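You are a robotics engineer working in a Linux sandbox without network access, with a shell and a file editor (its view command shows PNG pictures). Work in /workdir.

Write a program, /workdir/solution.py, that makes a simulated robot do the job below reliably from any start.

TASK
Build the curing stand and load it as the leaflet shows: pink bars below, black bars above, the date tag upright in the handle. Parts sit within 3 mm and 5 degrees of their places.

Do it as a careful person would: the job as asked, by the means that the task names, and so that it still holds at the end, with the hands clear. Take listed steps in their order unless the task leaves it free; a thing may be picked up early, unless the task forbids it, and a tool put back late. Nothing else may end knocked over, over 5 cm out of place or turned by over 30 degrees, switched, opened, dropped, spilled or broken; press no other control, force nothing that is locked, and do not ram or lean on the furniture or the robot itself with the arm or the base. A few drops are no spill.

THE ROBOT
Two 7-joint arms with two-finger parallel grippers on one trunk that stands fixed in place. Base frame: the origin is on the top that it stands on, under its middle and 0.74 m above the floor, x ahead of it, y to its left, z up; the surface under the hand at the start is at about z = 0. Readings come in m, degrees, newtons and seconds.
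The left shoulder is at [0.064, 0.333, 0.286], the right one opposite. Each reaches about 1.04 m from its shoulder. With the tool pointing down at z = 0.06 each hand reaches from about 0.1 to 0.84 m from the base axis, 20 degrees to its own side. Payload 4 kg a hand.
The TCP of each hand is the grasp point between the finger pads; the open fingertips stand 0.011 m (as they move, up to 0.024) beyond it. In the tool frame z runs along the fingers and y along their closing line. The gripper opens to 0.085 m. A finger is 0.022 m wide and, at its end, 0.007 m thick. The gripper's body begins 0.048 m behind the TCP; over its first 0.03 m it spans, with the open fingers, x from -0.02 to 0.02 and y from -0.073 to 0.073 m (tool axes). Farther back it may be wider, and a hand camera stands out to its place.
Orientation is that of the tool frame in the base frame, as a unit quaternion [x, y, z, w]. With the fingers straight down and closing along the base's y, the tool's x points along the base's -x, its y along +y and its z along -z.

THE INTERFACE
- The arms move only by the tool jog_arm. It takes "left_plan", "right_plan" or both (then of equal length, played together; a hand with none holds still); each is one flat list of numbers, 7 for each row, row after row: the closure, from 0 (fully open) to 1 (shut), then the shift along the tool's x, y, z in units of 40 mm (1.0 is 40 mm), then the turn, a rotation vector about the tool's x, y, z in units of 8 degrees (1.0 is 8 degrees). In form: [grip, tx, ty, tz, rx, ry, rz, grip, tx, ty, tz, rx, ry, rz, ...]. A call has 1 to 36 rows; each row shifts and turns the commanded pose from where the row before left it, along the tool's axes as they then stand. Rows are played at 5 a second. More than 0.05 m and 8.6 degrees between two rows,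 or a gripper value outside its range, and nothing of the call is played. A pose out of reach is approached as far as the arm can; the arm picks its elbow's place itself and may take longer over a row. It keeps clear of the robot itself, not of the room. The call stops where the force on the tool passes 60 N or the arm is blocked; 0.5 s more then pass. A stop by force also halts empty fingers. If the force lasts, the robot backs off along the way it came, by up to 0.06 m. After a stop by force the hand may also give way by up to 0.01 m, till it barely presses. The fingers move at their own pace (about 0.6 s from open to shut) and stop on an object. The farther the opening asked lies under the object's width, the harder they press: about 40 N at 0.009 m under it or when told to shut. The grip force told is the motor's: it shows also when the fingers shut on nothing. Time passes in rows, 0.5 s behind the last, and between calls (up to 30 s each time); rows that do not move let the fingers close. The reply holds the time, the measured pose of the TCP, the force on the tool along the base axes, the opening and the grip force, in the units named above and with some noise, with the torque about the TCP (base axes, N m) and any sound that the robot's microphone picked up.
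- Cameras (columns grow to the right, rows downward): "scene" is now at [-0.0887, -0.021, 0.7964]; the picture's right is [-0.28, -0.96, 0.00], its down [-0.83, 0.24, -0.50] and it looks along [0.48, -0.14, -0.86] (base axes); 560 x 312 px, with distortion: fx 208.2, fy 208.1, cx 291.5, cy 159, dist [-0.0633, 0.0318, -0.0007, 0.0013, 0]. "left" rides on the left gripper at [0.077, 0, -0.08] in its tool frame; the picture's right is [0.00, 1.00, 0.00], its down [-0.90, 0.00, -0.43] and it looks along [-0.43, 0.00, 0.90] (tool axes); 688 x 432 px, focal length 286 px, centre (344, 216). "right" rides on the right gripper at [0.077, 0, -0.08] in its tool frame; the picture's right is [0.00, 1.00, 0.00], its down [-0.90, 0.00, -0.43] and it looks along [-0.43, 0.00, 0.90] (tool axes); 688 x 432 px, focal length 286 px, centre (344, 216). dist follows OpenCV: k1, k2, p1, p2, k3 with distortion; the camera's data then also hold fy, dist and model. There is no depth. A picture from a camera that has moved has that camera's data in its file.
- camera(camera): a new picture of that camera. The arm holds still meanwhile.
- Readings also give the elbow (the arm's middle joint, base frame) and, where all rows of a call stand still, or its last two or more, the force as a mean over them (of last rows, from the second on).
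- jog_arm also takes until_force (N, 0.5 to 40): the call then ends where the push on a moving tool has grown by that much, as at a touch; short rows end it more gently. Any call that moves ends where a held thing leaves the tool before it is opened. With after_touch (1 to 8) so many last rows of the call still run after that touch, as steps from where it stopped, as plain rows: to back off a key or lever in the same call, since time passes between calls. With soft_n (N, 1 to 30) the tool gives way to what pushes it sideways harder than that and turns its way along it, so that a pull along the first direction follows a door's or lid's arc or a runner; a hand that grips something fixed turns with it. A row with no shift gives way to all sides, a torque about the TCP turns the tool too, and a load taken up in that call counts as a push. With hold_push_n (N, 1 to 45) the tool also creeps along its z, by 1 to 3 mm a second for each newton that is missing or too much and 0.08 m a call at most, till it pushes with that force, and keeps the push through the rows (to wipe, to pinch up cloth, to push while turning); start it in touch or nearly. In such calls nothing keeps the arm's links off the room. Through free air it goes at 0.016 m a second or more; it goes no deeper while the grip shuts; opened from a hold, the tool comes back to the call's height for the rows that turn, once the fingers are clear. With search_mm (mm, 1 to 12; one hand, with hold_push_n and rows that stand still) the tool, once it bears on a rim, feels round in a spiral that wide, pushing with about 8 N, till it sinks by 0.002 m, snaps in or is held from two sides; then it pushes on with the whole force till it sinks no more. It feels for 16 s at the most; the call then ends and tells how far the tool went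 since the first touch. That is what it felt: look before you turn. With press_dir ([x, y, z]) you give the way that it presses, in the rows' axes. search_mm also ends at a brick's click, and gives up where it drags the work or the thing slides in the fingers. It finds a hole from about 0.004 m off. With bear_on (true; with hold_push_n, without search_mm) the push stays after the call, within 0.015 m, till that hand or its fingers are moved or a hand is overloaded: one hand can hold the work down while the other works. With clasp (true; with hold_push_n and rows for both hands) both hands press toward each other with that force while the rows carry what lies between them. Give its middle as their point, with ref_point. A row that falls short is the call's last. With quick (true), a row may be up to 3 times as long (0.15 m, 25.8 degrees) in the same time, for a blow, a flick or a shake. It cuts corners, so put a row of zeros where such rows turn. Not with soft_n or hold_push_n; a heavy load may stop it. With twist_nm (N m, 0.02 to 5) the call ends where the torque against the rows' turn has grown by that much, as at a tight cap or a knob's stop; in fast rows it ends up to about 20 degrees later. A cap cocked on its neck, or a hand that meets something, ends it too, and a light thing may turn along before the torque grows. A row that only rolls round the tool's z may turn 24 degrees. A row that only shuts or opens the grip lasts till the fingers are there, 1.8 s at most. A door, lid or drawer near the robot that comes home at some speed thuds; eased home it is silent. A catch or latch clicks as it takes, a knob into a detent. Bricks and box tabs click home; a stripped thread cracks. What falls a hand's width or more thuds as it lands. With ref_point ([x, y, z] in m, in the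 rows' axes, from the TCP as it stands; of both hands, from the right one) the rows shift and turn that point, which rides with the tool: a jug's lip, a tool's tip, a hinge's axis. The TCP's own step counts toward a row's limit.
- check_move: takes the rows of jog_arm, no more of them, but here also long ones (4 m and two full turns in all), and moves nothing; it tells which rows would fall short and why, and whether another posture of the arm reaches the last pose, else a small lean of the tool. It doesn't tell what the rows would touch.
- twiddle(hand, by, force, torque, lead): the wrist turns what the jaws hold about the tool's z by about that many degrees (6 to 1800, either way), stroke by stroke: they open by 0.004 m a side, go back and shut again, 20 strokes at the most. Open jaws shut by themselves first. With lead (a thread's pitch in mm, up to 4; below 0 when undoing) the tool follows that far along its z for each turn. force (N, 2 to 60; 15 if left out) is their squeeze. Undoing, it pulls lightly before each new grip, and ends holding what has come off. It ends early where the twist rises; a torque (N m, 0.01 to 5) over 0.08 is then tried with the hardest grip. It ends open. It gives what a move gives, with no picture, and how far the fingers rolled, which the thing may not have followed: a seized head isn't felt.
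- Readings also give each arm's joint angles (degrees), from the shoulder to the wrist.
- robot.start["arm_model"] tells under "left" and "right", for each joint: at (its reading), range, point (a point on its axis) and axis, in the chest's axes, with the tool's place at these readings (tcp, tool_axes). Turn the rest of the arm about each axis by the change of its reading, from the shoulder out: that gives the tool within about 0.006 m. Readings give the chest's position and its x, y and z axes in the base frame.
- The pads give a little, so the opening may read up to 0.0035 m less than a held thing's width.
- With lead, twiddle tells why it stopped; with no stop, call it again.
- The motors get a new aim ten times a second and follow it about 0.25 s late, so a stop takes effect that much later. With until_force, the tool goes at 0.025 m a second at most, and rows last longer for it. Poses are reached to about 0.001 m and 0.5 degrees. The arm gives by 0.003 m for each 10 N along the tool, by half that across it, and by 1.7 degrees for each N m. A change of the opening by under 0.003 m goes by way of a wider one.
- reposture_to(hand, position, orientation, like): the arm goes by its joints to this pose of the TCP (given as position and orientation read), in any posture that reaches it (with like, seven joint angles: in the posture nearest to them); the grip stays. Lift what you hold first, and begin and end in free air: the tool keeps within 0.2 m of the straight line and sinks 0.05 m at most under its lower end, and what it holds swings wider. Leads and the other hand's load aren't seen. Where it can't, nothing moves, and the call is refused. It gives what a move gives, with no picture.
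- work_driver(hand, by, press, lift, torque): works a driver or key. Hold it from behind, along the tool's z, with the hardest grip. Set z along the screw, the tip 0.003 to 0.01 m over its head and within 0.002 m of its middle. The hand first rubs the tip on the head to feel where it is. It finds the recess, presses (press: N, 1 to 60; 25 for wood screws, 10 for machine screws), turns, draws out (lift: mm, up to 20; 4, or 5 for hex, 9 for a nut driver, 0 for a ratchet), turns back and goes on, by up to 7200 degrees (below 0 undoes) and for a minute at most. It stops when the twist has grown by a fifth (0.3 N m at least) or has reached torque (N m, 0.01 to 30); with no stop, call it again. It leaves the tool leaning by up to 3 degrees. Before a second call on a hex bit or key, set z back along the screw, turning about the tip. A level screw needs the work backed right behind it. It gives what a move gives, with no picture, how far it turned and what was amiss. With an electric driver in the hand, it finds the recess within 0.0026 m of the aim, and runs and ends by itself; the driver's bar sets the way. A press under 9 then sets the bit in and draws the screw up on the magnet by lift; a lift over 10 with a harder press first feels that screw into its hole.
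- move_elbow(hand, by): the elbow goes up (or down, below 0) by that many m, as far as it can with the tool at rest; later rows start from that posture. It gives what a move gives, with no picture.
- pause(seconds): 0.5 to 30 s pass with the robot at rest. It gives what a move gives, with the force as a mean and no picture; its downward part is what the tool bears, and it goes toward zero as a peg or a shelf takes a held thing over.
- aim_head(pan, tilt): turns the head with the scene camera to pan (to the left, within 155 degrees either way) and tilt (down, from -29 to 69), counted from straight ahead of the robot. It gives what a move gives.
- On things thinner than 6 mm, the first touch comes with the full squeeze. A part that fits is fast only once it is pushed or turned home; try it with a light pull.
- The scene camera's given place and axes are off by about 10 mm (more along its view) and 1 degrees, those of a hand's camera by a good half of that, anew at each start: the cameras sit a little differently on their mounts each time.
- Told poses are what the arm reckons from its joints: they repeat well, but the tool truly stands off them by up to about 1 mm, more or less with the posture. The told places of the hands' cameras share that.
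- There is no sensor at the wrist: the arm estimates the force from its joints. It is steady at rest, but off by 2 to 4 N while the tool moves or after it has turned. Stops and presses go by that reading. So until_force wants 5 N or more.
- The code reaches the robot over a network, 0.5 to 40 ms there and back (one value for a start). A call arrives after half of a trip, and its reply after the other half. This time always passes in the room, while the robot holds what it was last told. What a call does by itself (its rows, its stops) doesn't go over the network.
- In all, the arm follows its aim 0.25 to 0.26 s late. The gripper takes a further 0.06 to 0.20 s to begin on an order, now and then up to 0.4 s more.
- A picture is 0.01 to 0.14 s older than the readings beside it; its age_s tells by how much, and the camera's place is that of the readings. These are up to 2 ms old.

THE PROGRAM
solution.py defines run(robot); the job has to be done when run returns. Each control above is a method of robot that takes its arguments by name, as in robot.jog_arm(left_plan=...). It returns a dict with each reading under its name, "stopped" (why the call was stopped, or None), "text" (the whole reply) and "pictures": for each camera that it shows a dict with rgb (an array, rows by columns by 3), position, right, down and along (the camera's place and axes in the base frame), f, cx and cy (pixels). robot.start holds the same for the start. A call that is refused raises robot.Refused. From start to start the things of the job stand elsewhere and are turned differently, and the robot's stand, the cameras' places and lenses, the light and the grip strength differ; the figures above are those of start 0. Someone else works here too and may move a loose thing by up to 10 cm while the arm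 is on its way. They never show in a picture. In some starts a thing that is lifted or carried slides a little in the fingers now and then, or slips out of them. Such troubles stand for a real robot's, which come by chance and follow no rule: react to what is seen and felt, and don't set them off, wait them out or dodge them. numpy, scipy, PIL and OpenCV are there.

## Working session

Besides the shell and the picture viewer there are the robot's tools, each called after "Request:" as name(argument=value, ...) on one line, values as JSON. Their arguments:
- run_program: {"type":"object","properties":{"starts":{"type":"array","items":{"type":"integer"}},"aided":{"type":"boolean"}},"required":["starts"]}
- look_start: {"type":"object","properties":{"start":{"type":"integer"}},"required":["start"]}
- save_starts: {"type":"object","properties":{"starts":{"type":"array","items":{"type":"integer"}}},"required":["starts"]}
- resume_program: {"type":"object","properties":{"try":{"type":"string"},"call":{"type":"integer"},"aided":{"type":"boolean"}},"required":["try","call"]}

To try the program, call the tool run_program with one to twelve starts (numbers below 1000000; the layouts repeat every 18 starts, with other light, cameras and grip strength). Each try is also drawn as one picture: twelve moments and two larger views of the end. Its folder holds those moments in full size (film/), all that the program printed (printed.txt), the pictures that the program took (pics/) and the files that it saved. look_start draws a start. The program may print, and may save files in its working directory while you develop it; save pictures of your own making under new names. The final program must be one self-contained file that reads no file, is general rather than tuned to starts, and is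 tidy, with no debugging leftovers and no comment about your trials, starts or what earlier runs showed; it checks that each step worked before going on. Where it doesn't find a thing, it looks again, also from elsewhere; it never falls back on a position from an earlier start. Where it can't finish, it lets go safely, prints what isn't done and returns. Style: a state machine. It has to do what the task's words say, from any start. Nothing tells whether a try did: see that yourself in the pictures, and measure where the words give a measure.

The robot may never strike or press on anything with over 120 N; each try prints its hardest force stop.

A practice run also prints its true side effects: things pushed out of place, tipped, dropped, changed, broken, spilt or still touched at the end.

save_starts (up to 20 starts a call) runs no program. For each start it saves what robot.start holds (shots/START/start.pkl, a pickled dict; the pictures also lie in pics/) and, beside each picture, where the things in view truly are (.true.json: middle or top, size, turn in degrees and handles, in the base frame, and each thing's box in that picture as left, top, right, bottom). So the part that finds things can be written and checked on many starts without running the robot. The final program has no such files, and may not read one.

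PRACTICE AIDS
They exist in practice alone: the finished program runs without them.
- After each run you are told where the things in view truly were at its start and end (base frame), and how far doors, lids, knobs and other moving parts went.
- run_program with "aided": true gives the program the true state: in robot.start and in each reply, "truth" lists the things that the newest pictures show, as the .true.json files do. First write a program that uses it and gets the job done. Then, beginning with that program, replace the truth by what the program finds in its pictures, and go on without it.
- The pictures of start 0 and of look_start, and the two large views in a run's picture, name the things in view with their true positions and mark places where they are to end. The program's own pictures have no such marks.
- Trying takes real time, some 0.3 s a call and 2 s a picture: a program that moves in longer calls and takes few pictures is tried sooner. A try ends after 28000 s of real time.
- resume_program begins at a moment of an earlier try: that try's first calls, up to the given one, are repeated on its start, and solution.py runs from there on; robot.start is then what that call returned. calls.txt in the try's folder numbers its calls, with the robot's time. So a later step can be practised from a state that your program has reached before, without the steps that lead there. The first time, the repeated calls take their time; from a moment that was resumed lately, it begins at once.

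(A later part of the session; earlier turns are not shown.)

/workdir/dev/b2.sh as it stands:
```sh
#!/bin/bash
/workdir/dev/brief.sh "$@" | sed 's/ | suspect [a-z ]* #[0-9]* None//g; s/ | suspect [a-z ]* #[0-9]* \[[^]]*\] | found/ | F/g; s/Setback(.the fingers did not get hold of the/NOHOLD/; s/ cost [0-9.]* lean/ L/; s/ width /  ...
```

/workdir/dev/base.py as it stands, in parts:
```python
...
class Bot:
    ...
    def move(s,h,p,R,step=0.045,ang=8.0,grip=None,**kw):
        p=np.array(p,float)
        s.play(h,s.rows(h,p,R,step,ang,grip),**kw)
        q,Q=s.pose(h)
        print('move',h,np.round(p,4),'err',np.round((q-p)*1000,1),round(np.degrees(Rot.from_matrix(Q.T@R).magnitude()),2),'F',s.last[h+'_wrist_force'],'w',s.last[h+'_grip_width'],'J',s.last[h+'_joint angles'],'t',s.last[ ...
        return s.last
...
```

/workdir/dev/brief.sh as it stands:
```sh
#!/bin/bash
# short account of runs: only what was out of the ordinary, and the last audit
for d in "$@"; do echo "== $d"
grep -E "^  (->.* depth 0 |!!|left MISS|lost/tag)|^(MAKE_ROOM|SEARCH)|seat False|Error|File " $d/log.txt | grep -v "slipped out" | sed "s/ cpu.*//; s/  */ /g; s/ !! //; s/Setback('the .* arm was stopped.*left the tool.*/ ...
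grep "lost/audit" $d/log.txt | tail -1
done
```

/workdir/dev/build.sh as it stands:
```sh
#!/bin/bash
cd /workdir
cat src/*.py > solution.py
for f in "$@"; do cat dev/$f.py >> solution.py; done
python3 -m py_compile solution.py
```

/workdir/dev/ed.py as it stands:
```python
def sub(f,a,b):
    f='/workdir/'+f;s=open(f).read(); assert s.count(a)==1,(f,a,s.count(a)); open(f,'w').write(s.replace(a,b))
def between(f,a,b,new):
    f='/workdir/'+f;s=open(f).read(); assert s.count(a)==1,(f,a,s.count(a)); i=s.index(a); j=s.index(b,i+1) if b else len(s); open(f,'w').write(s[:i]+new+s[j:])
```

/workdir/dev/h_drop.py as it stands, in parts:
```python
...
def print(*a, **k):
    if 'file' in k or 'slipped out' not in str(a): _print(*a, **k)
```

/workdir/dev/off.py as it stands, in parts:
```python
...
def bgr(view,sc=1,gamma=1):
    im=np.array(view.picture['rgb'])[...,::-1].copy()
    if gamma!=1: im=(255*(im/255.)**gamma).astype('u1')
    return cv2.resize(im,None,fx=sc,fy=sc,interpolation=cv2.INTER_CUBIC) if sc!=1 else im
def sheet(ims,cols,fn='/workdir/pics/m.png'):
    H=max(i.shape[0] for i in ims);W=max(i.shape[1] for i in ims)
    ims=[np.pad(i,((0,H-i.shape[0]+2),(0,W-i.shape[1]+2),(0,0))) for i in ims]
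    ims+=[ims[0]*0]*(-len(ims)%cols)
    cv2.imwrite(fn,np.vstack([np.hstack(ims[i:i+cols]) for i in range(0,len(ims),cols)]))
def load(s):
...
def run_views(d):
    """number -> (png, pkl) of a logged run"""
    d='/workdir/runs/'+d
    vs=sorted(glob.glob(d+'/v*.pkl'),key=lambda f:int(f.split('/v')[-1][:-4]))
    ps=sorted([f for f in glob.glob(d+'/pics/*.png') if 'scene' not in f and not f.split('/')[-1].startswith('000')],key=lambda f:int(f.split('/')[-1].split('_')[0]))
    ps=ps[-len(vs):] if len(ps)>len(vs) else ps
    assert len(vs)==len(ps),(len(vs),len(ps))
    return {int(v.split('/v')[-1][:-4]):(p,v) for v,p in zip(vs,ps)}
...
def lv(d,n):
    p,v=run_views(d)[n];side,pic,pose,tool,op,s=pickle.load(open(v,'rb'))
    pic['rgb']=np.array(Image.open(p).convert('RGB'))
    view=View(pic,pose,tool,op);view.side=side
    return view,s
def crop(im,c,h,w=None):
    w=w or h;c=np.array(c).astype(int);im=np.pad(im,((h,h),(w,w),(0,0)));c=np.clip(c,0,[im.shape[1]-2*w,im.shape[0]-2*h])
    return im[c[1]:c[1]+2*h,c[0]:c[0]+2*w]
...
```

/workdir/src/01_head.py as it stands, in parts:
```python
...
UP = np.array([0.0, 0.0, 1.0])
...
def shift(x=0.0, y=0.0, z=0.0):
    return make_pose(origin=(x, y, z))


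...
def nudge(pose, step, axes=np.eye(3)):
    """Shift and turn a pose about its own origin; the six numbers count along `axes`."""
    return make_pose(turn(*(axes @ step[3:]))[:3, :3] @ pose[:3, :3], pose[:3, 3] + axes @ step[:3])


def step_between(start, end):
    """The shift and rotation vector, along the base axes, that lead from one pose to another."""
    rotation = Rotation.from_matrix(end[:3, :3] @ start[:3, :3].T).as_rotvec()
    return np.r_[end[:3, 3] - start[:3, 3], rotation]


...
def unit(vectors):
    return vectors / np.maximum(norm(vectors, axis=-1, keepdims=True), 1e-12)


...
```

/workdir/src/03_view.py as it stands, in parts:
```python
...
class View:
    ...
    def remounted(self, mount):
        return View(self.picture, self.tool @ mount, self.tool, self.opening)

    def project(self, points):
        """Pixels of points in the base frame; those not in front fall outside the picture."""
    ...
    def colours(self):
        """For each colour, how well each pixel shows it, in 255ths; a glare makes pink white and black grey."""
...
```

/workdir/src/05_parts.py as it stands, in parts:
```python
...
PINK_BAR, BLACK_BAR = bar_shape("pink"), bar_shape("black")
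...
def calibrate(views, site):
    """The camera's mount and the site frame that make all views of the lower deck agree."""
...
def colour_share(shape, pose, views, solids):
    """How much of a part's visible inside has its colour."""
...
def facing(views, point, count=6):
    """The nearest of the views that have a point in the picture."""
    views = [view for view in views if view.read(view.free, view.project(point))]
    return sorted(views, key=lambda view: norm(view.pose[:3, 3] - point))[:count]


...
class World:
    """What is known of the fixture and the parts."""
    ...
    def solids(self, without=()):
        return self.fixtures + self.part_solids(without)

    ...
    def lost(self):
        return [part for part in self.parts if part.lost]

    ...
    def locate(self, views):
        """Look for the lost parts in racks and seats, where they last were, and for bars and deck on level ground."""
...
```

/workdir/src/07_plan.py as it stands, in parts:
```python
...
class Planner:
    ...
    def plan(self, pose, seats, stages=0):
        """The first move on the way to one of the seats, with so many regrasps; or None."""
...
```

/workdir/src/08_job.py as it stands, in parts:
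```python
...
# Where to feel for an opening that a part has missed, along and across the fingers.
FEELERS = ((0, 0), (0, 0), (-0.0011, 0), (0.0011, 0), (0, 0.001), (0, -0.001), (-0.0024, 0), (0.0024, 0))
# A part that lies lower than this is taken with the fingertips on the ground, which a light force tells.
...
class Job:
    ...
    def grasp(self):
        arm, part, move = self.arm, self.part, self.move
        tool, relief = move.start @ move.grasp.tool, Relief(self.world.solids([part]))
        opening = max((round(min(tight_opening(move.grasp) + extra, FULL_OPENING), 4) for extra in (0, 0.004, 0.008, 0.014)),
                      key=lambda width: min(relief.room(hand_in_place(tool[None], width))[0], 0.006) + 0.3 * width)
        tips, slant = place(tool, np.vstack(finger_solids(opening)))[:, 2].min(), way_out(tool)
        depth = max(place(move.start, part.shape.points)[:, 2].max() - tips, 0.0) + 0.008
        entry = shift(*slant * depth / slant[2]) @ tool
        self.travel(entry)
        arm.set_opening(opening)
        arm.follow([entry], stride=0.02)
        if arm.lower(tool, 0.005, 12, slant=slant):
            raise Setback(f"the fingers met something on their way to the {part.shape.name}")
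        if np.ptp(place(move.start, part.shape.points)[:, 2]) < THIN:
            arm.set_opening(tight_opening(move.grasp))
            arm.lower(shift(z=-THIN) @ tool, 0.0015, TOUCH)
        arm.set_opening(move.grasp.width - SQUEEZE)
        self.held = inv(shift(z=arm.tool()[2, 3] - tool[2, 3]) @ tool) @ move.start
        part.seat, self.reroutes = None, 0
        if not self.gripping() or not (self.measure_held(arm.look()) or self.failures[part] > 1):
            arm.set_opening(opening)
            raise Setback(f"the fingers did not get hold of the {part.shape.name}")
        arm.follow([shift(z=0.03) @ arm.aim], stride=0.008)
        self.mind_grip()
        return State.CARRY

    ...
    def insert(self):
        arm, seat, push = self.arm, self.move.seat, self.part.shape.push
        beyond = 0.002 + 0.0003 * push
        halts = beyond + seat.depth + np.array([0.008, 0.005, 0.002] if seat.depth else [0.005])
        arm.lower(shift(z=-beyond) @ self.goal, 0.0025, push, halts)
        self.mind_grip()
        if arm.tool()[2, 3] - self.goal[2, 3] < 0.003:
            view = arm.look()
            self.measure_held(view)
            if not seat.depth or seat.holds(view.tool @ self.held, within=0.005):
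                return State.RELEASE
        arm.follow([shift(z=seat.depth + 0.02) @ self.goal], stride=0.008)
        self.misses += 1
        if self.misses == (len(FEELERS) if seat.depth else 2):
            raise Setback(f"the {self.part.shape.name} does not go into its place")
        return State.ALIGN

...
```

```bash
cd /workdir/dev && cat > t_x.py <<'E'
from off import *
import os
R=[]
for d in sorted(glob.glob('/workdir/runs/02[45]_start*')+glob.glob('/workdir/runs/01[5-9]_start*')):
    if not glob.glob(d+'/t*.pkl'): continue
    snaps=[(int(f.split('/v')[-1][:-4]),pickle.load(open(f,'rb'))) for f in glob.glob(d+'/v*.pkl')];snaps.sort(key=lambda x:x[0])
    groups=[];cur=None
    for n,(side,pic,pose,tool,op,s) in snaps:
        if s is None or s['held'] is None: cur=None;continue
        if cur is None: cur=[];groups.append(cur)
        cur.append((n,side,tool,op,s))
    for g in groups:
        n,side,tool0,op,s0=g[0]
        if abs(op-0.028)>0.003 or len(g)<4: continue
        n2,_,tool2,_,_=g[2];s3=g[3][4]
        if not os.path.exists(d+'/t%03d.pkl'%n2): continue
        T=pickle.load(open(d+'/t%03d.pkl'%n2,'rb'));T=T['things'] if isinstance(T,dict) else T
        P=tool2@s3['held'];black=s0['part'] in (4,7,10,13)
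        B=[t for t in T if 'soap' in t['name'] and norm(np.array(t['centre'])-P[:3,3])<0.006]
        H=[t for t in T if t['name']==('upper deck' if black else 'lower deck')]
        if not B or not H or P[2,3]>0.21 or abs((inv(s0['site'])@P)[0,3])>0.01: continue
        host=s3['parts'][0][0] if black else s3['lower'];he=host[:3,3]-H[0]['centre']
        ax=unit(np.cross(UP,tool2[:3,1]));ax*=np.sign(ax@tool2[:3,0])
        start=s0['parts'][s0['part']][0];plan=start@inv(s0['held'])
        st=step_between(np.eye(4),inv(plan)@tool0)*(1,0,1,0,1,0);h1=inv(plan@nudge(np.eye(4),st))@start
        e=[1000*((tool2@h)[:3,3]-B[0]['centre']-he)@ax for h in (s0['held'],h1,g[1][4]['held'],g[2][4]['held'],s3['held'])]
        R.append([black,*e,1000*(inv(s0['held'])@s3['held'])[2,3]])
R=np.array(R);R=R[abs(R[:,-1])<2.5]
for b in (0,1):
    a=R[R[:,0]==b][:,1:6];a=np.c_[a,(a[:,1]+a[:,4])/2,a[:,1:].mean(1)];print(b,len(a),'nominal, actual, grasp look, sight1, sight2, mix, all\n mean',a.mean(0),'\n sd',a.std(0))
E
python3 t_x.py
```

```text
0 37 nominal, actual, grasp look, sight1, sight2, mix, all
 mean [ 0.   -0.12 -0.07 -0.42 -0.18 -0.15 -0.2 ] 
 sd [0.7  0.53 0.54 0.46 0.38 0.41 0.42]
1 14 nominal, actual, grasp look, sight1, sight2, mix, all
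 mean [-0.16 -0.49 -0.6  -0.64 -0.64 -0.57 -0.59] 
 sd [0.66 0.56 0.6  0.61 0.66 0.59 0.59]
```

```bash
cd /workdir && python3 - <<'E'
import sys; sys.path.insert(0,'dev')
from ed import *
f='src/08_job.py'
sub(f,'''        self.held = inv(shift(z=arm.tool()[2, 3] - tool[2, 3]) @ tool) @ move.start
''','''        stray = step_between(np.eye(4), inv(tool) @ arm.tool()) * (1, 0, 1, 0, 1, 0)
        self.held = inv(move.grasp.tool @ nudge(np.eye(4), stray))
''')
sub(f,'FEELERS = ((0, 0), (0, 0), (-0.0011, 0), (0.0011, 0), (0, 0.001), (0, -0.001), (-0.0024, 0), (0.0024, 0))',
 'FEELERS = ((0, 0), (0.0011, 0), (-0.0011, 0), (0, 0), (0, 0.001), (0, -0.001), (0.0024, 0), (-0.0024, 0))')
sub(f,'if arm.tool()[2, 3] - self.goal[2, 3] < 0.003:','if arm.tool()[2, 3] - self.goal[2, 3] < (0.003 if self.misses > 2 or not seat.depth else 0.002):')
E
python3 - <<'E'
import numpy as np
# direction of a positive feeler relative to the tool's x for a tool pointing down
T=np.diag([1.,-1,-1]); print(np.cross(T[:,1],[0,0,1]),T[:,0])
E
grep -n "left MISS" -B12 runs/032_start37/log.txt | grep "until_force" | cut -c1-90 | head -12;  grep -n "left MISS" -A14 runs/032_start37/log.txt | grep "until_force" | cut -c1-90 | tail -4; grep "\-> black bar" runs/032_start37/log.txt | head -3
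```

```text
[-1.  0.  0.] [1. 0. 0.]
830-   #354 674s jog_arm r rows=3 {'until_force': 8.0} p=[434.2  13.9 229.6] F=[-1. -1. -0
832-   #355 675s jog_arm r rows=3 {'until_force': 8.0} p=[433.3  13.8 225.8] F=[ 0.  1. -3
834-   #356 676s jog_arm r rows=3 {'until_force': 8.0} p=[433.6  14.8 223.1] F=[-1. -1. -1
836-   #357 678s jog_arm r rows=6 {'until_force': 8.0} p=[434.1  14.9 220. ] F=[ 2.  1. -2
852-   #362 682s jog_arm r rows=3 {'until_force': 8.0} p=[433.4  14.  228.6] F=[-1.  0. -2
854-   #363 683s jog_arm r rows=3 {'until_force': 8.0} p=[433.8  14.  225.8] F=[ 0. -0. -1
856-   #364 684s jog_arm r rows=3 {'until_force': 8.0} p=[433.   14.2 223.1] F=[ 0. -0. -3
858-   #365 686s jog_arm r rows=6 {'until_force': 8.0} p=[433.6  14.8 220.7] F=[ 0.  0. -1
874-   #370 690s jog_arm r rows=3 {'until_force': 8.0} p=[432.4  13.9 228.7] F=[-0.  0. -2
876-   #371 692s jog_arm r rows=3 {'until_force': 8.0} p=[432.4  13.8 225.2] F=[-0.  0. -1
878-   #372 693s jog_arm r rows=3 {'until_force': 8.0} p=[432.6  14.8 222.8] F=[-1. -1. -2
880-   #373 694s jog_arm r rows=6 {'until_force': 8.0} p=[432.7  14.9 220.5] F=[0. 0. 2.] 
852-   #362 682s jog_arm r rows=3 {'until_force': 8.0} p=[433.4  14.  228.6] F=[-1.  0. -2
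874-   #370 690s jog_arm r rows=3 {'until_force': 8.0} p=[432.4  13.9 228.7] F=[-0.  0. -2
896-   #378 698s jog_arm r rows=3 {'until_force': 8.0} p=[434.7  14.4 229.1] F=[-0. -1. -2
  -> black bar 10 right cost 0.8 lean 15 width 28 depth 6 from [ 298.98 -398.93   50.42] to [442.65  14.33 181.69] cpu 1.6
  -> black bar 7 left cost 0.4 lean 0 width 28 depth 6 from [357.01 303.93  49.92] to [442.3   64.84 181.47] cpu 1.2
  -> black bar 4 left cost 1.1 lean 15 width 28 depth 6 from [ 162.18 -249.37   42.33] to [443.56 -76.05 181.68] cpu 0.8
```

```bash
cd /workdir && dev/build.sh log h_drop
```

```text
(no output)
```

Request:
run_program(starts=[6,9,10,11,13,14,16,17], aided=true)

```text
start 6: the program ran to its end; ended at 1482 s after 691 calls; force stops 0; side effects: none; picture: runs/033_start6/film.png
truly, at the start (base frame, m): upper deck middle [0.151, -0.024, 0.034], turned -76.0 degrees; post middle [0.272, 0.135, 0.077], turned -90.0 degrees; post middle [0.272, 0.2, 0.077], turned -90.0 degrees; post middle [0.272, -0.295, 0.077], turned -90.0 degrees; post middle [0.272, -0.36, 0.077], turned -90.0 degrees; rose soap middle [0.342, 0.224, 0.051], turned 165.0 degrees; rose soap middle [0.404, -0.486, 0.051], turned -38.0 degrees; rose soap middle [0.304, 0.321, 0.051], turned 83.0 degrees; rose soap middle [0.291, -0.456, 0.051], turned -128.0 degrees; charcoal soap middle [0.442, -0.405, 0.051], turned -140.0 degrees; charcoal soap middle [0.52, 0.382, 0.042], turned 146.0 degrees; charcoal soap middle [0.214, -0.41, 0.051], turned 67.0 degrees; charcoal soap middle [0.529, 0.241, 0.014], turned 100.0 degrees; date tag middle [0.2, -0.328, 0.036], turned -90.0 degrees; leaflet middle [0.582, -0.08, 0.133], turned -90.0 degrees; lower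 deck middle [0.392, -0.08, 0.021], turned -90.0 degrees
truly, at the end (base frame, m): upper deck middle [0.149, -0.021, 0.034], turned -76.0 degrees; post middle [0.435, -0.215, 0.083], turned -75.0 degrees; post middle [0.212, 0.024, 0.018], turned 11.0 degrees; post middle [0.349, 0.055, 0.083], turned -104.0 degrees; post middle [0.348, -0.215, 0.083], turned 101.0 degrees; rose soap middle [0.392, -0.036, 0.069], turned 180.0 degrees; rose soap middle [0.392, 0.016, 0.069], turned 0.0 degrees; rose soap middle [0.392, -0.175, 0.069], turned 179.0 degrees; rose soap middle [0.391, -0.126, 0.069], turned -180.0 degrees; charcoal soap middle [0.442, -0.405, 0.051], turned -140.0 degrees; charcoal soap middle [0.52, 0.382, 0.042], turned 146.0 degrees; charcoal soap middle [0.154, -0.378, 0.027], turned 46.0 degrees; charcoal soap middle [0.529, 0.241, 0.014], turned 100.0 degrees; date tag middle [0.199, -0.328, 0.036], turned -90.0 degrees; slat middle [0.097, -0.865, 0.009], turned -92.0 degrees; washcloth middle [0.256, -0.954, 0.02], its own corners [[0.263, -0.957, 0.003], [0.31, -1.058, 0.003], [0.157, -0.931, 0.003], [0.3, -0.812, 0.004]], 32% lying open
carry: the left arm was stopped: stopped in row 23 (left hand): the held thing left the tool; the commanded pose is now the measured one
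check: the post is not where it was put
a post cannot be taken to its place
not in place: 1 x post, 1 x upper deck, 4 x black bar, 1 x date tag

start 9: the program ran to its end; ended at 2875 s after 2097 calls; force stops 0; side effects: none; picture: runs/033_start9/film.png
truly, at the start (base frame, m): upper deck middle [0.282, -0.03, 0.035], turned -90.0 degrees; post middle [0.322, 0.185, 0.077], turned -90.0 degrees; post middle [0.322, 0.25, 0.077], turned -90.0 degrees; post middle [0.322, -0.245, 0.077], turned -90.0 degrees; post middle [0.322, -0.31, 0.077], turned -90.0 degrees; rose soap middle [0.271, 0.299, 0.051], turned 103.0 degrees; rose soap middle [0.573, -0.459, 0.014], turned 37.0 degrees; rose soap middle [0.234, 0.199, 0.051], turned 62.0 degrees; rose soap middle [0.429, -0.278, 0.051], turned -10.0 degrees; charcoal soap middle [0.147, -0.305, 0.042], turned 99.0 degrees; charcoal soap middle [0.458, 0.318, 0.051], turned -9.0 degrees; charcoal soap middle [0.442, -0.524, 0.042], turned 24.0 degrees; charcoal soap middle [0.337, 0.331, 0.051], turned 114.0 degrees; date tag middle [0.249, -0.277, 0.036], turned -90.0 degrees; leaflet middle [0.632, -0.03, 0.133], turned -90.0 degrees; lower deck middle [0.442, -0.03, 0.021], turned -90.0 degrees
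truly, at the end (base frame, m): upper deck middle [0.248, 0.024, 0.035], turned -97.0 degrees; post middle [0.487, -0.157, 0.083], turned -15.0 degrees; post middle [0.326, 0.259, 0.077], turned -73.0 degrees; post middle [0.4, -0.156, 0.083], turned -61.0 degrees; post middle [0.35, -0.017, 0.018], turned 179.0 degrees; rose soap middle [0.443, -0.116, 0.069], turned 0.0 degrees; rose soap middle [0.442, 0.229, 0.051], turned -60.0 degrees; rose soap middle [0.445, -0.066, 0.069], turned 0.0 degrees; rose soap middle [0.141, 0.189, 0.042], turned 0.0 degrees; charcoal soap middle [0.147, -0.305, 0.042], turned 99.0 degrees; charcoal soap middle [0.568, 0.203, 0.042], turned -174.0 degrees; charcoal soap middle [0.442, -0.524, 0.042], turned 24.0 degrees; charcoal soap middle [0.339, 0.342, 0.051], turned 111.0 degrees; date tag middle [0.25, -0.268, 0.036], turned -90.0 degrees; slat middle [0.147, -0.815, 0.009], turned -92.0 degrees; washcloth middle [0.306, -0.904, 0.02], its own corners [[0.313, -0.907, 0.003], [0.36, -1.008, 0.003], [0.207, -0.881, 0.003], [0.35, -0.762, 0.004]], 32% lying open
grasp: the right arm was stopped: stopped in row 3 (right hand): the held thing left the tool; the commanded pose is now the measured one
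grasp: the fingers did not get hold of the post
insert: the pink bar does not go into its place
insert: the pink bar does not go into its place
align: the left arm fell short by 3 mm, 1 degrees
insert: the pink bar does not go into its place
insert: the pink bar does not go into its place
insert: the pink bar does not go into its place
insert: the pink bar does not go into its place
insert: the pink bar does not go into its place
insert: the pink bar does not go into its place
carry: the left arm was stopped: stopped in row 7 (left hand): the held thing left the tool; the commanded pose is now the measured one
insert: the pink bar does not go into its place
insert: the pink bar does not go into its place
insert: the pink bar does not go into its place
insert: the pink bar does not go into its place
insert: the pink bar does not go into its place
insert: the pink bar does not go into its place
insert: the pink bar does not go into its place
insert: the pink bar does not go into its place
insert: the pink bar does not go into its place
insert: the pink bar does not go into its place
insert: the pink bar does not go into its place
not in place: 4 x pink bar, 3 x post, 1 x upper deck, 4 x black bar, 1 x date tag

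start 10: the program ran to its end; ended at 1249 s after 627 calls; force stops 0; side effects: cs bar5 was dropped, not set down; cs bar7 was dropped, not set down; cs deck was dropped, not set down; cs bar6 was dropped, not set down; picture: runs/033_start10/film.png
truly, at the start (base frame, m): upper deck middle [0.13, 0.059, 0.032], turned 87.0 degrees; post middle [0.272, 0.235, 0.077], turned -90.0 degrees; post middle [0.272, 0.3, 0.077], turned -90.0 degrees; post middle [0.272, -0.195, 0.077], turned -90.0 degrees; post middle [0.272, -0.26, 0.077], turned -90.0 degrees; rose soap middle [0.529, 0.427, 0.042], turned 118.0 degrees; rose soap middle [0.255, -0.09, 0.051], turned -34.0 degrees; rose soap middle [0.444, 0.304, 0.051], turned -115.0 degrees; rose soap middle [0.401, -0.374, 0.051], turned 117.0 degrees; charcoal soap middle [0.524, -0.286, 0.014], turned -135.0 degrees; charcoal soap middle [0.281, 0.074, 0.051], turned -99.0 degrees; charcoal soap middle [0.018, -0.158, 0.042], turned 25.0 degrees; charcoal soap middle [0.27, 0.413, 0.051], turned -52.0 degrees; date tag middle [0.199, -0.227, 0.036], turned -90.0 degrees; leaflet middle [0.582, 0.02, 0.133], turned -90.0 degrees; lower deck middle [0.392, 0.02, 0.021], turned -90.0 degrees
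truly, at the end (base frame, m): upper deck middle [0.392, 0.02, 0.159], turned -90.0 degrees; post middle [0.349, 0.155, 0.083], turned -150.0 degrees; post middle [0.435, 0.155, 0.083], turned -30.0 degrees; post middle [0.435, -0.115, 0.083], turned -112.0 degrees; post middle [0.349, -0.115, 0.083], turned -90.0 degrees; rose soap middle [0.393, 0.115, 0.069], turned -180.0 degrees; rose soap middle [0.392, 0.065, 0.069], turned 180.0 degrees; rose soap middle [0.392, -0.075, 0.069], turned 0.0 degrees; rose soap middle [0.392, -0.025, 0.069], turned 180.0 degrees; charcoal soap middle [0.393, 0.065, 0.181], turned 180.0 degrees; charcoal soap middle [0.391, -0.075, 0.181], turned 180.0 degrees; charcoal soap middle [0.214, -0.051, 0.051], turned -134.0 degrees; charcoal soap middle [0.393, 0.115, 0.181], turned 0.0 degrees; date tag middle [0.2, -0.228, 0.036], turned -90.0 degrees; washcloth middle [0.256, -0.854, 0.02], its own corners [[0.263, -0.857, 0.003], [0.31, -0.958, 0.003], [0.157, -0.831, 0.003], [0.3, -0.712, 0.004]], 32% lying open; slat middle [0.097, -0.765, 0.009], turned -92.0 degrees
grasp: the left arm finds no way
a black bar cannot be taken to its place
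not in place: 1 x black bar, 1 x date tag

start 11: the program ran to its end; ended at 1108 s after 410 calls; force stops 0; side effects: none; picture: runs/033_start11/film.png
truly, at the start (base frame, m): upper deck middle [0.211, 0.07, 0.035], turned 68.0 degrees; post middle [0.322, 0.285, 0.077], turned -90.0 degrees; post middle [0.322, 0.35, 0.077], turned -90.0 degrees; post middle [0.322, -0.145, 0.077], turned -90.0 degrees; post middle [0.322, -0.21, 0.077], turned -90.0 degrees; rose soap middle [0.285, 0.311, 0.051], turned 90.0 degrees; rose soap middle [0.292, -0.33, 0.051], turned 175.0 degrees; rose soap middle [0.504, 0.328, 0.051], turned 87.0 degrees; rose soap middle [0.266, -0.259, 0.051], turned 77.0 degrees; charcoal soap middle [0.445, -0.405, 0.019], turned 43.0 degrees; charcoal soap middle [0.291, 0.425, 0.051], turned -148.0 degrees; charcoal soap middle [0.581, -0.252, 0.014], turned 88.0 degrees; charcoal soap middle [0.23, 0.34, 0.051], turned -79.0 degrees; date tag middle [0.25, -0.177, 0.036], turned -90.0 degrees; lower deck middle [0.442, 0.07, 0.021], turned -90.0 degrees; curing stand board middle [0.367, 0.07, 0.014], turned -90.0 degrees
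truly, at the end (base frame, m): upper deck middle [0.211, 0.07, 0.035], turned 68.0 degrees; post middle [0.322, 0.285, 0.077], turned -90.0 degrees; post middle [0.322, 0.35, 0.077], turned -90.0 degrees; post middle [0.322, -0.145, 0.077], turned -90.0 degrees; post middle [0.322, -0.21, 0.077], turned -90.0 degrees; rose soap middle [0.285, 0.311, 0.051], turned 90.0 degrees; rose soap middle [0.442, -0.024, 0.069], turned 180.0 degrees; rose soap middle [0.309, 0.231, 0.047], turned -148.0 degrees; rose soap middle [0.442, 0.115, 0.069], turned -180.0 degrees; charcoal soap middle [0.445, -0.405, 0.019], turned 43.0 degrees; charcoal soap middle [0.291, 0.425, 0.051], turned -148.0 degrees; charcoal soap middle [0.581, -0.252, 0.014], turned 88.0 degrees; charcoal soap middle [0.443, 0.025, 0.069], turned -180.0 degrees; date tag middle [0.25, -0.177, 0.036], turned -90.0 degrees; washcloth middle [0.306, -0.803, 0.02], its own corners [[0.313, -0.807, 0.003], [0.36, -0.908, 0.003], [0.207, -0.781, 0.003], [0.35, -0.662, 0.004]], 32% lying open; slat middle [0.147, -0.715, 0.009], turned -92.0 degrees
align: the pink bar has slid too far in the fingers
a pink bar cannot be taken to its place
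not in place: 1 x pink bar, 4 x post, 1 x upper deck, 4 x black bar, 1 x date tag

start 13: the program ran to its end; ended at 1667 s after 815 calls; force stops 0; side effects: none; picture: runs/033_start13/film.png
truly, at the start (base frame, m): upper deck middle [0.232, 0.02, 0.035], turned -90.0 degrees; post middle [0.272, 0.235, 0.077], turned -90.0 degrees; post middle [0.272, 0.3, 0.077], turned -90.0 degrees; post middle [0.272, -0.195, 0.077], turned -90.0 degrees; post middle [0.272, -0.26, 0.077], turned -90.0 degrees; rose soap middle [0.351, 0.288, 0.051], turned -52.0 degrees; rose soap middle [0.121, -0.031, 0.042], turned -38.0 degrees; rose soap middle [0.537, 0.413, 0.042], turned -167.0 degrees; rose soap middle [0.377, -0.183, 0.051], turned -60.0 degrees; charcoal soap middle [0.545, -0.406, 0.014], turned 86.0 degrees; charcoal soap middle [0.267, 0.383, 0.051], turned 175.0 degrees; charcoal soap middle [0.285, -0.349, 0.051], turned -29.0 degrees; charcoal soap middle [0.423, 0.37, 0.051], turned 179.0 degrees; date tag middle [0.2, -0.227, 0.036], turned -90.0 degrees; leaflet middle [0.583, 0.039, 0.133], turned -91.0 degrees; lower deck middle [0.392, 0.02, 0.021], turned -90.0 degrees
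truly, at the end (base frame, m): upper deck middle [0.392, 0.021, 0.159], turned -90.0 degrees; post middle [0.349, 0.155, 0.083], turned -149.0 degrees; post middle [0.349, -0.115, 0.083], turned -60.0 degrees; rose soap middle [0.392, 0.065, 0.069], turned 0.0 degrees; rose soap middle [0.392, -0.075, 0.069], turned 0.0 degrees; rose soap middle [0.392, 0.115, 0.069], turned 180.0 degrees; rose soap middle [0.392, -0.025, 0.069], turned 180.0 degrees; charcoal soap middle [0.393, -0.074, 0.181], turned -179.0 degrees; charcoal soap middle [0.392, 0.116, 0.181], turned 1.0 degrees; charcoal soap middle [0.391, 0.066, 0.181], turned -180.0 degrees; charcoal soap middle [0.393, -0.024, 0.181], turned -180.0 degrees; date tag middle [0.288, 0.077, 0.011], turned -161.0 degrees; washcloth middle [0.256, -0.854, 0.02], its own corners [[0.263, -0.857, 0.003], [0.31, -0.958, 0.003], [0.157, -0.831, 0.003], [0.3, -0.712, 0.004]], 32% lying open; slat middle [0.097, -0.765, 0.009], turned -92.0 degrees
align: the post has slid too far in the fingers
a date tag cannot be taken to its place
not in place: 1 x date tag

start 14: the program ran to its end; ended at 1419 s after 739 calls; force stops 0; side effects: cs bar2 was dropped, not set down; cs bar6 was dropped, not set down; cs bar7 was dropped, not set down; cs deck was dropped, not set down; picture: runs/033_start14/film.png
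truly, at the start (base frame, m): upper deck middle [0.282, 0.02, 0.035], turned -90.0 degrees; post middle [0.322, 0.235, 0.077], turned -90.0 degrees; post middle [0.322, 0.3, 0.077], turned -90.0 degrees; post middle [0.322, -0.195, 0.077], turned -90.0 degrees; post middle [0.322, -0.26, 0.077], turned -90.0 degrees; rose soap middle [0.513, 0.267, 0.051], turned 171.0 degrees; rose soap middle [0.488, -0.447, 0.042], turned -88.0 degrees; rose soap middle [0.502, 0.516, 0.042], turned 148.0 degrees; rose soap middle [0.134, -0.117, 0.042], turned 48.0 degrees; charcoal soap middle [0.404, -0.251, 0.051], turned -24.0 degrees; charcoal soap middle [0.256, 0.37, 0.051], turned 80.0 degrees; charcoal soap middle [0.494, -0.3, 0.051], turned -90.0 degrees; charcoal soap middle [0.39, 0.413, 0.051], turned -152.0 degrees; date tag middle [0.25, -0.227, 0.036], turned -90.0 degrees; lower deck middle [0.442, 0.02, 0.021], turned -90.0 degrees; leaflet middle [0.632, 0.02, 0.133], turned -90.0 degrees
truly, at the end (base frame, m): upper deck middle [0.443, 0.02, 0.159], turned 90.0 degrees; post middle [0.485, 0.155, 0.083], turned -73.0 degrees; post middle [0.399, 0.155, 0.083], turned 180.0 degrees; post middle [0.399, -0.115, 0.083], turned -105.0 degrees; post middle [0.485, -0.115, 0.083], turned -30.0 degrees; rose soap middle [0.443, -0.075, 0.069], turned 180.0 degrees; rose soap middle [0.442, -0.025, 0.069], turned 0.0 degrees; rose soap middle [0.443, 0.066, 0.069], turned 0.0 degrees; rose soap middle [0.442, 0.115, 0.069], turned -179.0 degrees; charcoal soap middle [0.443, -0.074, 0.181], turned 0.0 degrees; charcoal soap middle [0.444, 0.065, 0.181], turned 0.0 degrees; charcoal soap middle [0.444, -0.025, 0.181], turned -180.0 degrees; charcoal soap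 middle [0.442, 0.115, 0.181], turned -180.0 degrees; date tag middle [0.443, 0.021, 0.196], turned 180.0 degrees; washcloth middle [0.306, -0.853, 0.02], its own corners [[0.313, -0.857, 0.003], [0.36, -0.958, 0.003], [0.207, -0.831, 0.003], [0.35, -0.712, 0.004]], 32% lying open; slat middle [0.147, -0.765, 0.009], turned -92.0 degrees
done

start 16: the program ran to its end; ended at 1111 s after 524 calls; force stops 0; side effects: none; picture: runs/033_start16/film.png
truly, at the start (base frame, m): upper deck middle [0.306, 0.003, 0.035], turned 88.0 degrees; post middle [0.322, 0.235, 0.077], turned -90.0 degrees; post middle [0.322, 0.3, 0.077], turned -90.0 degrees; post middle [0.322, -0.195, 0.077], turned -90.0 degrees; post middle [0.322, -0.26, 0.077], turned -90.0 degrees; rose soap middle [0.282, 0.37, 0.051], turned 1.0 degrees; rose soap middle [0.372, -0.468, 0.042], turned -132.0 degrees; rose soap middle [0.445, 0.326, 0.051], turned -132.0 degrees; rose soap middle [0.304, -0.322, 0.051], turned 27.0 degrees; charcoal soap middle [0.47, -0.29, 0.051], turned -155.0 degrees; charcoal soap middle [0.334, 0.527, 0.042], turned 113.0 degrees; charcoal soap middle [0.585, -0.348, 0.014], turned -72.0 degrees; charcoal soap middle [0.58, 0.351, 0.014], turned 80.0 degrees; date tag middle [0.25, -0.227, 0.036], turned -90.0 degrees; leaflet middle [0.632, 0.02, 0.133], turned -90.0 degrees; lower deck middle [0.442, 0.02, 0.021], turned -90.0 degrees
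truly, at the end (base frame, m): upper deck middle [0.306, 0.003, 0.035], turned 88.0 degrees; post middle [0.326, 0.172, 0.018], turned 99.0 degrees; post middle [0.485, 0.156, 0.083], turned 18.0 degrees; post middle [0.485, -0.115, 0.083], turned -59.0 degrees; post middle [0.399, -0.115, 0.083], turned 150.0 degrees; rose soap middle [0.442, 0.115, 0.069], turned 0.0 degrees; rose soap middle [0.442, -0.024, 0.069], turned 0.0 degrees; rose soap middle [0.442, 0.065, 0.069], turned 180.0 degrees; rose soap middle [0.441, -0.075, 0.069], turned -180.0 degrees; charcoal soap middle [0.47, -0.29, 0.051], turned -155.0 degrees; charcoal soap middle [0.334, 0.527, 0.042], turned 113.0 degrees; charcoal soap middle [0.585, -0.348, 0.014], turned -72.0 degrees; charcoal soap middle [0.58, 0.351, 0.014], turned 80.0 degrees; date tag middle [0.249, -0.227, 0.036], turned -90.0 degrees; washcloth middle [0.306, -0.853, 0.02], its own corners [[0.313, -0.857, 0.003], [0.36, -0.958, 0.003], [0.207, -0.831, 0.003], [0.35, -0.712, 0.004]], 32% lying open; slat middle [0.147, -0.765, 0.009], turned -92.0 degrees
grasp: the fingers did not get hold of the pink bar
check: the post is not where it was put
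a post cannot be taken to its place
not in place: 1 x post, 1 x upper deck, 4 x black bar, 1 x date tag

start 17: the program ran to its end; ended at 2735 s after 1857 calls; force stops 0; side effects: none; picture: runs/033_start17/film.png
truly, at the start (base frame, m): upper deck middle [0.21, 0.082, 0.035], turned 139.0 degrees; post middle [0.322, 0.285, 0.077], turned -90.0 degrees; post middle [0.322, 0.35, 0.077], turned -90.0 degrees; post middle [0.322, -0.145, 0.077], turned -90.0 degrees; post middle [0.322, -0.21, 0.077], turned -90.0 degrees; rose soap middle [0.279, 0.447, 0.051], turned 92.0 degrees; rose soap middle [0.23, -0.12, 0.051], turned -6.0 degrees; rose soap middle [0.38, 0.377, 0.051], turned -111.0 degrees; rose soap middle [0.342, -0.285, 0.051], turned -166.0 degrees; charcoal soap middle [0.453, -0.321, 0.051], turned -150.0 degrees; charcoal soap middle [0.572, 0.389, 0.014], turned 55.0 degrees; charcoal soap middle [0.09, -0.149, 0.042], turned 101.0 degrees; charcoal soap middle [0.425, 0.49, 0.051], turned 102.0 degrees; date tag middle [0.25, -0.177, 0.036], turned -90.0 degrees; leaflet middle [0.632, 0.072, 0.133], turned -90.0 degrees; lower deck middle [0.442, 0.07, 0.021], turned -90.0 degrees
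truly, at the end (base frame, m): upper deck middle [0.445, 0.078, 0.167], turned -90.0 degrees; post middle [0.4, -0.065, 0.083], turned 166.0 degrees; post middle [0.486, -0.065, 0.083], turned -74.0 degrees; post middle [0.4, 0.208, 0.083], turned -16.0 degrees; rose soap middle [0.443, 0.025, 0.069], turned 0.0 degrees; rose soap middle [0.442, 0.114, 0.069], turned 180.0 degrees; rose soap middle [0.443, 0.165, 0.069], turned -180.0 degrees; rose soap middle [0.443, -0.025, 0.069], turned -180.0 degrees; charcoal soap middle [0.55, 0.346, 0.043], turned 0.0 degrees; charcoal soap middle [0.574, 0.392, 0.014], turned 56.0 degrees; charcoal soap middle [0.445, 0.021, 0.171], turned 180.0 degrees; charcoal soap middle [0.28, 0.07, 0.051], turned 0.0 degrees; date tag middle [0.25, -0.178, 0.036], turned -90.0 degrees; washcloth middle [0.306, -0.803, 0.02], its own corners [[0.313, -0.807, 0.003], [0.36, -0.908, 0.003], [0.207, -0.781, 0.003], [0.35, -0.662, 0.004]], 32% lying open; slat middle [0.147, -0.715, 0.009], turned -92.0 degrees
carry: the left arm was stopped: stopped in row 15 (left hand): the held thing left the tool; the commanded pose is now the measured one
check: the post is not where it was put
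carry: the left arm was stopped: stopped in row 13 (left hand): the held thing left the tool; the commanded pose is now the measured one
carry: the left arm was stopped: stopped in row 13 (left hand): the held thing left the tool; the commanded pose is now the measured one
carry: the right arm was stopped: stopped in row 15 (right hand): the held thing left the tool; the commanded pose is now the measured one
grasp: the fingers did not get hold of the black bar
insert: the black bar does not go into its place
insert: the black bar does not go into its place
insert: the black bar does not go into its place
carry: the left arm was stopped: stopped in row 9 (left hand): the held thing left the tool; the commanded pose is now the measured one
insert: the black bar does not go into its place
insert: the black bar does not go into its place
insert: the black bar does not go into its place
insert: the black bar does not go into its place
insert: the black bar does not go into its place
insert: the black bar does not go into its place
insert: the black bar does not go into its place
insert: the black bar does not go into its place
carry: the left arm was stopped: stopped in row 8 (left hand): the held thing left the tool; the commanded pose is now the measured one
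insert: the black bar does not go into its place
insert: the black bar does not go into its place
insert: the black bar does not go into its place
not in place: 4 x black bar, 1 x date tag
```

```bash
cd /workdir; dev/b2.sh runs/033_start{6,10,11,13,16}
```

```text
== runs/033_start6
DROP pink bar at [332 -418 187] #73 | S#75 | found pink bar 0.76 [261 -432 24] u[0.01 1 0 ] | F black bar 0.66 [155 -378 27] u[-0.26 0.96 -0.08]
 -> pink bar 6 right L 120 w75 from [260 -431 23] to [391 -320 23 ]
 -> pink bar 6 right L 75 w75 from [391 -319 23] to [331 -460 50]
DROP pink bar at [334 301 188] #189 | S#191 | found pink bar 0.80 [311 328 51] u[0.01 0 1 ]
DROP post at [331 76 239] #238 | S#240 | F post 0.70 [439 227 18] u[-0.61 0.79 -0 ]
held post True #261 [3.1 0 -6 0.1 2.8 -0 ]
SLIP | S#265 | F post 0.75 [362 153 18] u[0.17 0.99 0 ]
DROP post at [348 55 248] #316 | S#318 | S#326 | F post 0.69 [211 24 18] u[0.27 0.96 0 ]
MAKE_ROOM (#343)
drag upper deck left top cost 1.8 at [208 -104 50] z [0 -0 -1] by [-25 43 0] | S#357 | found upper deck 0.78 [152 -24 21] u[0.08 -0.02 1 ]
MAKE_ROOM (#364)
drag upper deck left top cost 1.8 at [207 -103 50] z [0 -0 -1] by [-25 43 0] | S#376 | found upper deck 0.78 [151 -24 21] u[0.08 -0.02 1 ]
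MAKE_ROOM (#383)
drag upper deck left top cost 1.8 at [207 -103 50] z [-0 -0 -1] by [-25 43 0] | S#394 | found upper deck 0.79 [150 -21 21] u[0.08 -0.02 1 ]
MAKE_ROOM (#401)
drag upper deck right top cost 1.8 at [163 75 46] z [0 -0 -1] by [0 -50 0] | S#416 | found upper deck 0.82 [150 -20 21] u[0.07 -0.02 1 ]
MAKE_ROOM (#422)
drag upper deck right top cost 1.8 at [163 75 46] z [0 -0 -1] by [0 -50 0] | S#434 | found upper deck 0.82 [150 -21 21] u[0.07 -0.02 1 ]
MAKE_ROOM (#440)
drag upper deck right top cost 1.8 at [163 75 46] z [0 -0 -1] by [0 -50 0] | S#452 | found upper deck 0.82 [150 -21 21] u[0.07 -0.02 1 ]
MAKE_ROOM (#459)
drag upper deck right top cost 1.8 at [163 75 46] z [0 -0 -1] by [0 -50 0] | S#472 | found upper deck 0.82 [150 -21 21] u[0.07 -0.02 1 ]
MAKE_ROOM (#478)
drag upper deck right top cost 1.8 at [163 75 46] z [0 -0 -1] by [0 -50 0] | S#490 | found upper deck 0.82 [150 -21 21] u[0.07 -0.02 1 ]
DROP post at [410 -233 222] #506 | S#508 | suspect post #515 [200 -136 59] | S#521 | F post 0.57 [369 -222 66] u[-0.15 -0.53 0.83] | S#560 | F post 0.73 [295 -259 18] u[0.41 0.91 -0 ]
held post True #585 [5.9 -0.3 -6.8 -0 -1.4 -0.1]
held post True #588 [-6 0.1 8.3 0 -1.8 -0 ]
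Setback('the post is not where it was put') | S#602 | found post 0.65 [349 55 83] u[-0 -0 1]
DROP post at [348 -214 266] #621 | S#623 | F post 0.62 [389 -255 35] u[0.93 0.17 0.31]
 seat False lost False
  lost/audit pi1.3/1.3 po0.7/0.2 pi0.6/0.5 po0.7/0.4 pi0.8/0.5 pi2.0/1.3
== runs/033_start10
DROP pink bar at [389 66 184] #51 | S#53 | found pink bar 0.72 [376 14 75] u[0 -0 1]
DROP pink bar at [364 58 205] #93 | S#95 | found pink bar 0.82 [289 16 55] u[-0.1 -0.02 0.99]
DROP post at [326 150 250] #192 | S#194 | F post 0.74 [289 147 75] u[0 -0 1]
DROP upper deck at [249 62 237] #321 | S#323 | found upper deck 0.84 [187 63 22] u[0.01 0 1 ]
Setback('the left arm finds no way') | S#368 | S#368 | found black bar 0.79 [17 -159 42] u[-0.01 -0 1 ]
DROP black bar at [332 84 265] #388 | S#390 | found black bar 0.76 [214 -52 50] u[-0.01 0 -1 ]
MAKE_ROOM (#396)
DROP black bar at [376 97 288] #406 | S#408 | F black bar 0.75 [319 229 61] u[-0.33 -0.07 -0.94]
 -> black bar 4 left L 135 w75 from [319 228 61] to [390 379 23 ]
 -> black bar 4 left L 75 w75 from [390 379 22] to [410 359 50 ]
DROP black bar at [337 -80 261] #498 | S#500 | found black bar 0.61 [290 -86 54] u[0.05 0 1 ]
held black bar True #516 [-0.6 -0 -0.5 0 -3.7 -0 ]
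 -> black bar 13 right L 75 w75 from [523 -285 14] to [231 79 23 ]
DROP black bar at [294 -193 181] #544 | S#546 | F black bar 0.67 [330 -206 34] u[0.04 0.98 -0.2 ]
 -> black bar 13 left L 120 w75 from [329 -205 33] to [390 379 23 ]
 -> black bar 13 left L 75 w75 from [390 379 22] to [410 359 50 ]
  lost/audit up1.0/0.1 bl!171/81
== runs/033_start11
 | S#40 | S#46 | suspect black bar #54 [545 110 55] | S#61 | suspect black bar #71 [31 -6 189]
DROP pink bar at [455 -26 240] #81 | S#83 | found pink bar 0.87 [434 -154 22] u[-0 1 0.01] | S#89 | S#97
 -> pink bar 3 right L 60 w75 from [433 -153 22 ] to [461 -290 50 ] | S#129 | suspect black bar #135 [574 -69 102] | S#141 | S#149 | S#183 | S#190 | S#199 | suspect black bar #209 [569 37 142]
DROP pink bar at [423 146 240] #225 | S#227 | found pink bar 0.75 [308 232 47] u[-1 -0 0.01] | S#234 | S#242
MAKE_ROOM (#251) | S#276 | S#282 | S#290
Setback('the pink bar has slid too far in the fingers') | S#325 | S#332 | S#341 | S#376 | suspect black bar #383 [572 207 100] | S#391 | S#399
== runs/033_start13
DROP pink bar at [393 66 187] #51 | S#53 | found pink bar 0.77 [392 112 47] u[0 1 0]
 -> pink bar 9 left L 60 w75 from [391 111 46 ] to [333 500 41 ]
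DROP pink bar at [393 65 186] #115 | S#117 | found pink bar 0.76 [392 115 69] u[0 0 1]
DROP pink bar at [396 99 233] #157 | S#159 | found pink bar 0.82 [394 167 75] u[0 -0.01 1 ]
DROP post at [320 -225 219] #274 | S#276 | F post 0.74 [457 -262 18] u[0.97 -0.23 -0 ]
Setback('the post has slid too far in the fingers')
DROP black bar at [405 240 223] #409 | S#411 | found black bar 0.81 [413 296 51] u[-0 -0.01 1 ]
DROP black bar at [389 223 262] #450 | S#452 | found black bar 0.76 [447 315 23] u[0.01 1 0 ]
 -> black bar 7 left L 90 w75 from [447 315 23 ] to [232 -59 23 ]
 -> black bar 7 left L 60 w75 from [233 -59 23] to [413 360 50 ]
 -> black bar 13 right L 90 w75 from [545 -407 14] to [233 60 23 ]
DROP black bar at [272 -165 170] #538 | S#540 | F black bar 0.69 [289 -216 39] u[-0.03 1 0 ]
 -> black bar 13 left L 105 w75 from [289 -215 39] to [393 280 23 ]
 -> black bar 13 right L 60 w75 from [392 280 23] to [412 -259 50 ]
DROP date tag at [330 46 316] #645 | S#647 | F date tag 0.71 [291 54 31] u[0.01 -0 1 ]
MAKE_ROOM (#659)
drag date tag right behind cost 1.2 at [301 34 53] z [0.42 0 -0.91] by [-32 56 0] | S#672 | F date tag 0.83 [282 78 11] u[0 1 0]
MAKE_ROOM (#685)
drag date tag right top cost 2.0 at [263 85 37] z [0 0 -1] by [-25 -43 0] | S#697 | found date tag 0.81 [282 77 11] u[-0 1 0]
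MAKE_ROOM (#704)
drag date tag right top cost 2.0 at [263 84 37] z [0 0 -1] by [-25 -43 0] | S#716 | found date tag 0.81 [282 77 11] u[0 1 0]
MAKE_ROOM (#723)
drag date tag right top cost 2.0 at [263 84 37] z [0 0 -1] by [-25 -43 0] | S#735 | found date tag 0.82 [282 77 11] u[0 1 0]
MAKE_ROOM (#741)
drag date tag right top cost 2.0 at [264 84 37] z [0 0 -1] by [-25 -43 0] | S#753 | found date tag 0.81 [283 77 11] u[0 1 0]
MAKE_ROOM (#759)
drag date tag right top cost 2.1 at [264 84 37] z [0 0 -1] by [-26 -15 0] | S#769 | found date tag 0.82 [284 77 11] u[0 1 0]
MAKE_ROOM (#775)
drag date tag right top cost 2.2 at [266 85 37] z [0 0 -1] by [-35 -61 0] | S#788 | found date tag 0.80 [288 77 11] u[-0 1 -0]
MAKE_ROOM (#794)
drag date tag right top cost 2.4 at [270 85 37] z [0 0 -1] by [-35 -61 0] | S#807 | found date tag 0.81 [289 77 11] u[0 1 0]
  lost/audit bl1.1/1.1 bl0.7/0.4 bl0.5/0.3 bl0.3/0.5
== runs/033_start16
DROP pink bar at [447 -97 187] #50 | S#52 | found pink bar 0.84 [437 -168 52] u[0 0.01 1 ]
DROP pink bar at [407 200 188] #94 | S#96 | found pink bar 0.81 [458 234 27] u[-0.03 1 0.05]
 -> pink bar 3 right L 60 w75 from [458 234 27] to [142 -200 41 ]
held pink bar False #157 [0 0 0 0 0 0]
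NOHOLD pink bar') | S#160 | found pink bar 0.78 [282 372 51] u[0 0 1]
DROP pink bar at [444 -76 178] #200 | S#202 | found pink bar 0.82 [470 -189 23] u[-0 1 0.02]
 -> pink bar 12 right L 75 w75 from [470 -188 22] to [361 -360 50 ]
DROP post at [366 216 220] #315 | S#317 | F post 0.72 [326 172 18] u[-0.12 0.99 -0 ]
MAKE_ROOM (#329)
drag upper deck right top cost 1.7 at [344 91 46] z [0 -0 -1] by [-26 -15 0] | S#340 | found upper deck 0.83 [306 3 22] u[-0 -0 1]
MAKE_ROOM (#347)
drag upper deck right top cost 1.7 at [344 92 46] z [0 -0 -1] by [-26 -15 0] | S#357 | found upper deck 0.84 [306 3 22] u[-0 -0 1]
MAKE_ROOM (#363)
drag upper deck right top cost 1.7 at [344 92 46] z [0 -0 -1] by [-26 -15 0] | S#373 | found upper deck 0.82 [306 3 22] u[0 -0 1]
MAKE_ROOM (#380)
drag upper deck right top cost 1.7 at [344 92 46] z [0 -0 -1] by [-26 -15 0] | S#390 | found upper deck 0.84 [306 3 22] u[-0 -0 1]
MAKE_ROOM (#396)
drag upper deck right top cost 1.7 at [344 91 46] z [0 -0 -1] by [-26 -15 0] | S#406 | found upper deck 0.84 [306 3 22] u[-0 0 1]
MAKE_ROOM (#413)
drag upper deck right top cost 1.6 at [344 91 46] z [0 -0 -1] by [-26 -15 0] | S#423 | found upper deck 0.83 [306 3 22] u[-0 -0 1]
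MAKE_ROOM (#430)
drag upper deck right top cost 1.6 at [344 91 46] z [0 -0 -1] by [-26 -15 0] | S#440 | found upper deck 0.84 [306 3 22] u[-0 -0 1]
MAKE_ROOM (#447)
drag upper deck right top cost 1.7 at [344 91 46] z [0 -0 -1] by [-26 -15 0] | S#457 | found upper deck 0.83 [306 2 22] u[-0 0 1]
DROP post at [374 264 221] #476 | S#478 | F post 0.73 [419 288 18] u[0.17 0.99 0 ]
Setback('the post is not where it was put') | S#515 | found post 0.64 [486 156 83] u[0 -0 1]
  lost/audit up!184/2.1 pi0.7/0.6 pi0.9/0.3 pi0.6/1.0 pi1.2/0.8
```

```bash
cd /workdir/dev && cat > t_x.py <<'E'
from off import *
d=sys.argv[1];N=sorted(run_views(d))[:14];V=[lv(d,n) for n in N]
site=V[-1][1]['site'];views=[]
for vs in ([v for v,s in V[:7]],[v for v,s in V[7:]]):
    mount,site=calibrate(vs[4:]+vs[:4],site);views+=[v.remounted(mount) for v in vs]
w=World(site,views)
_w=World.weigh
def weigh(self,shape,g,sp,vs):
    f=_w(self,shape,g,sp,vs)
    if 'bar' in shape.name and f.support>0.35: print(shape.name,'%.2f'%f.support,f.count,np.round(1000*f.pose[:3,3]),'colour %.2f'%colour_share(shape,f.pose,vs,self.solids()),'other %.2f'%colour_share(BLACK_BAR if shape is PINK_BAR else PINK_BAR,f.pose,vs,self.solids()))
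    return f
World.weigh=weigh
w.locate(views);print([p.shape.name for p in w.lost()])
P=np.array([0.25,0.33,0.05]);ims=[]
for v in facing(views,P)[:4]:
    ims.append(crop(bgr(v,2),2*v.project(P),130,170))
    ims.append(crop(cv2.resize(np.dstack([v.colours['black'],v.colours['wood'],v.colours['pink']]),None,fx=2,fy=2),2*v.project(P),130,170))
sheet(ims,4)
E
python3 t_x.py 033_start11
```

```text
pink bar 0.82 517 [ 292. -330.   51.] colour 0.91 other 0.06
pink bar 0.71 609 [504. 329.  51.] colour 1.00 other 0.00
pink bar 0.78 412 [ 266. -259.   51.] colour 0.86 other 0.09
pink bar 0.58 624 [229. 340.  51.] colour 0.62 other 0.26
black bar 0.70 637 [290. 425.  51.] colour 0.81 other 0.00
black bar 0.76 431 [ 581. -252.   14.] colour 0.74 other 0.00
black bar 0.74 467 [ 444. -406.   18.] colour 0.66 other 0.00
['black bar']
```

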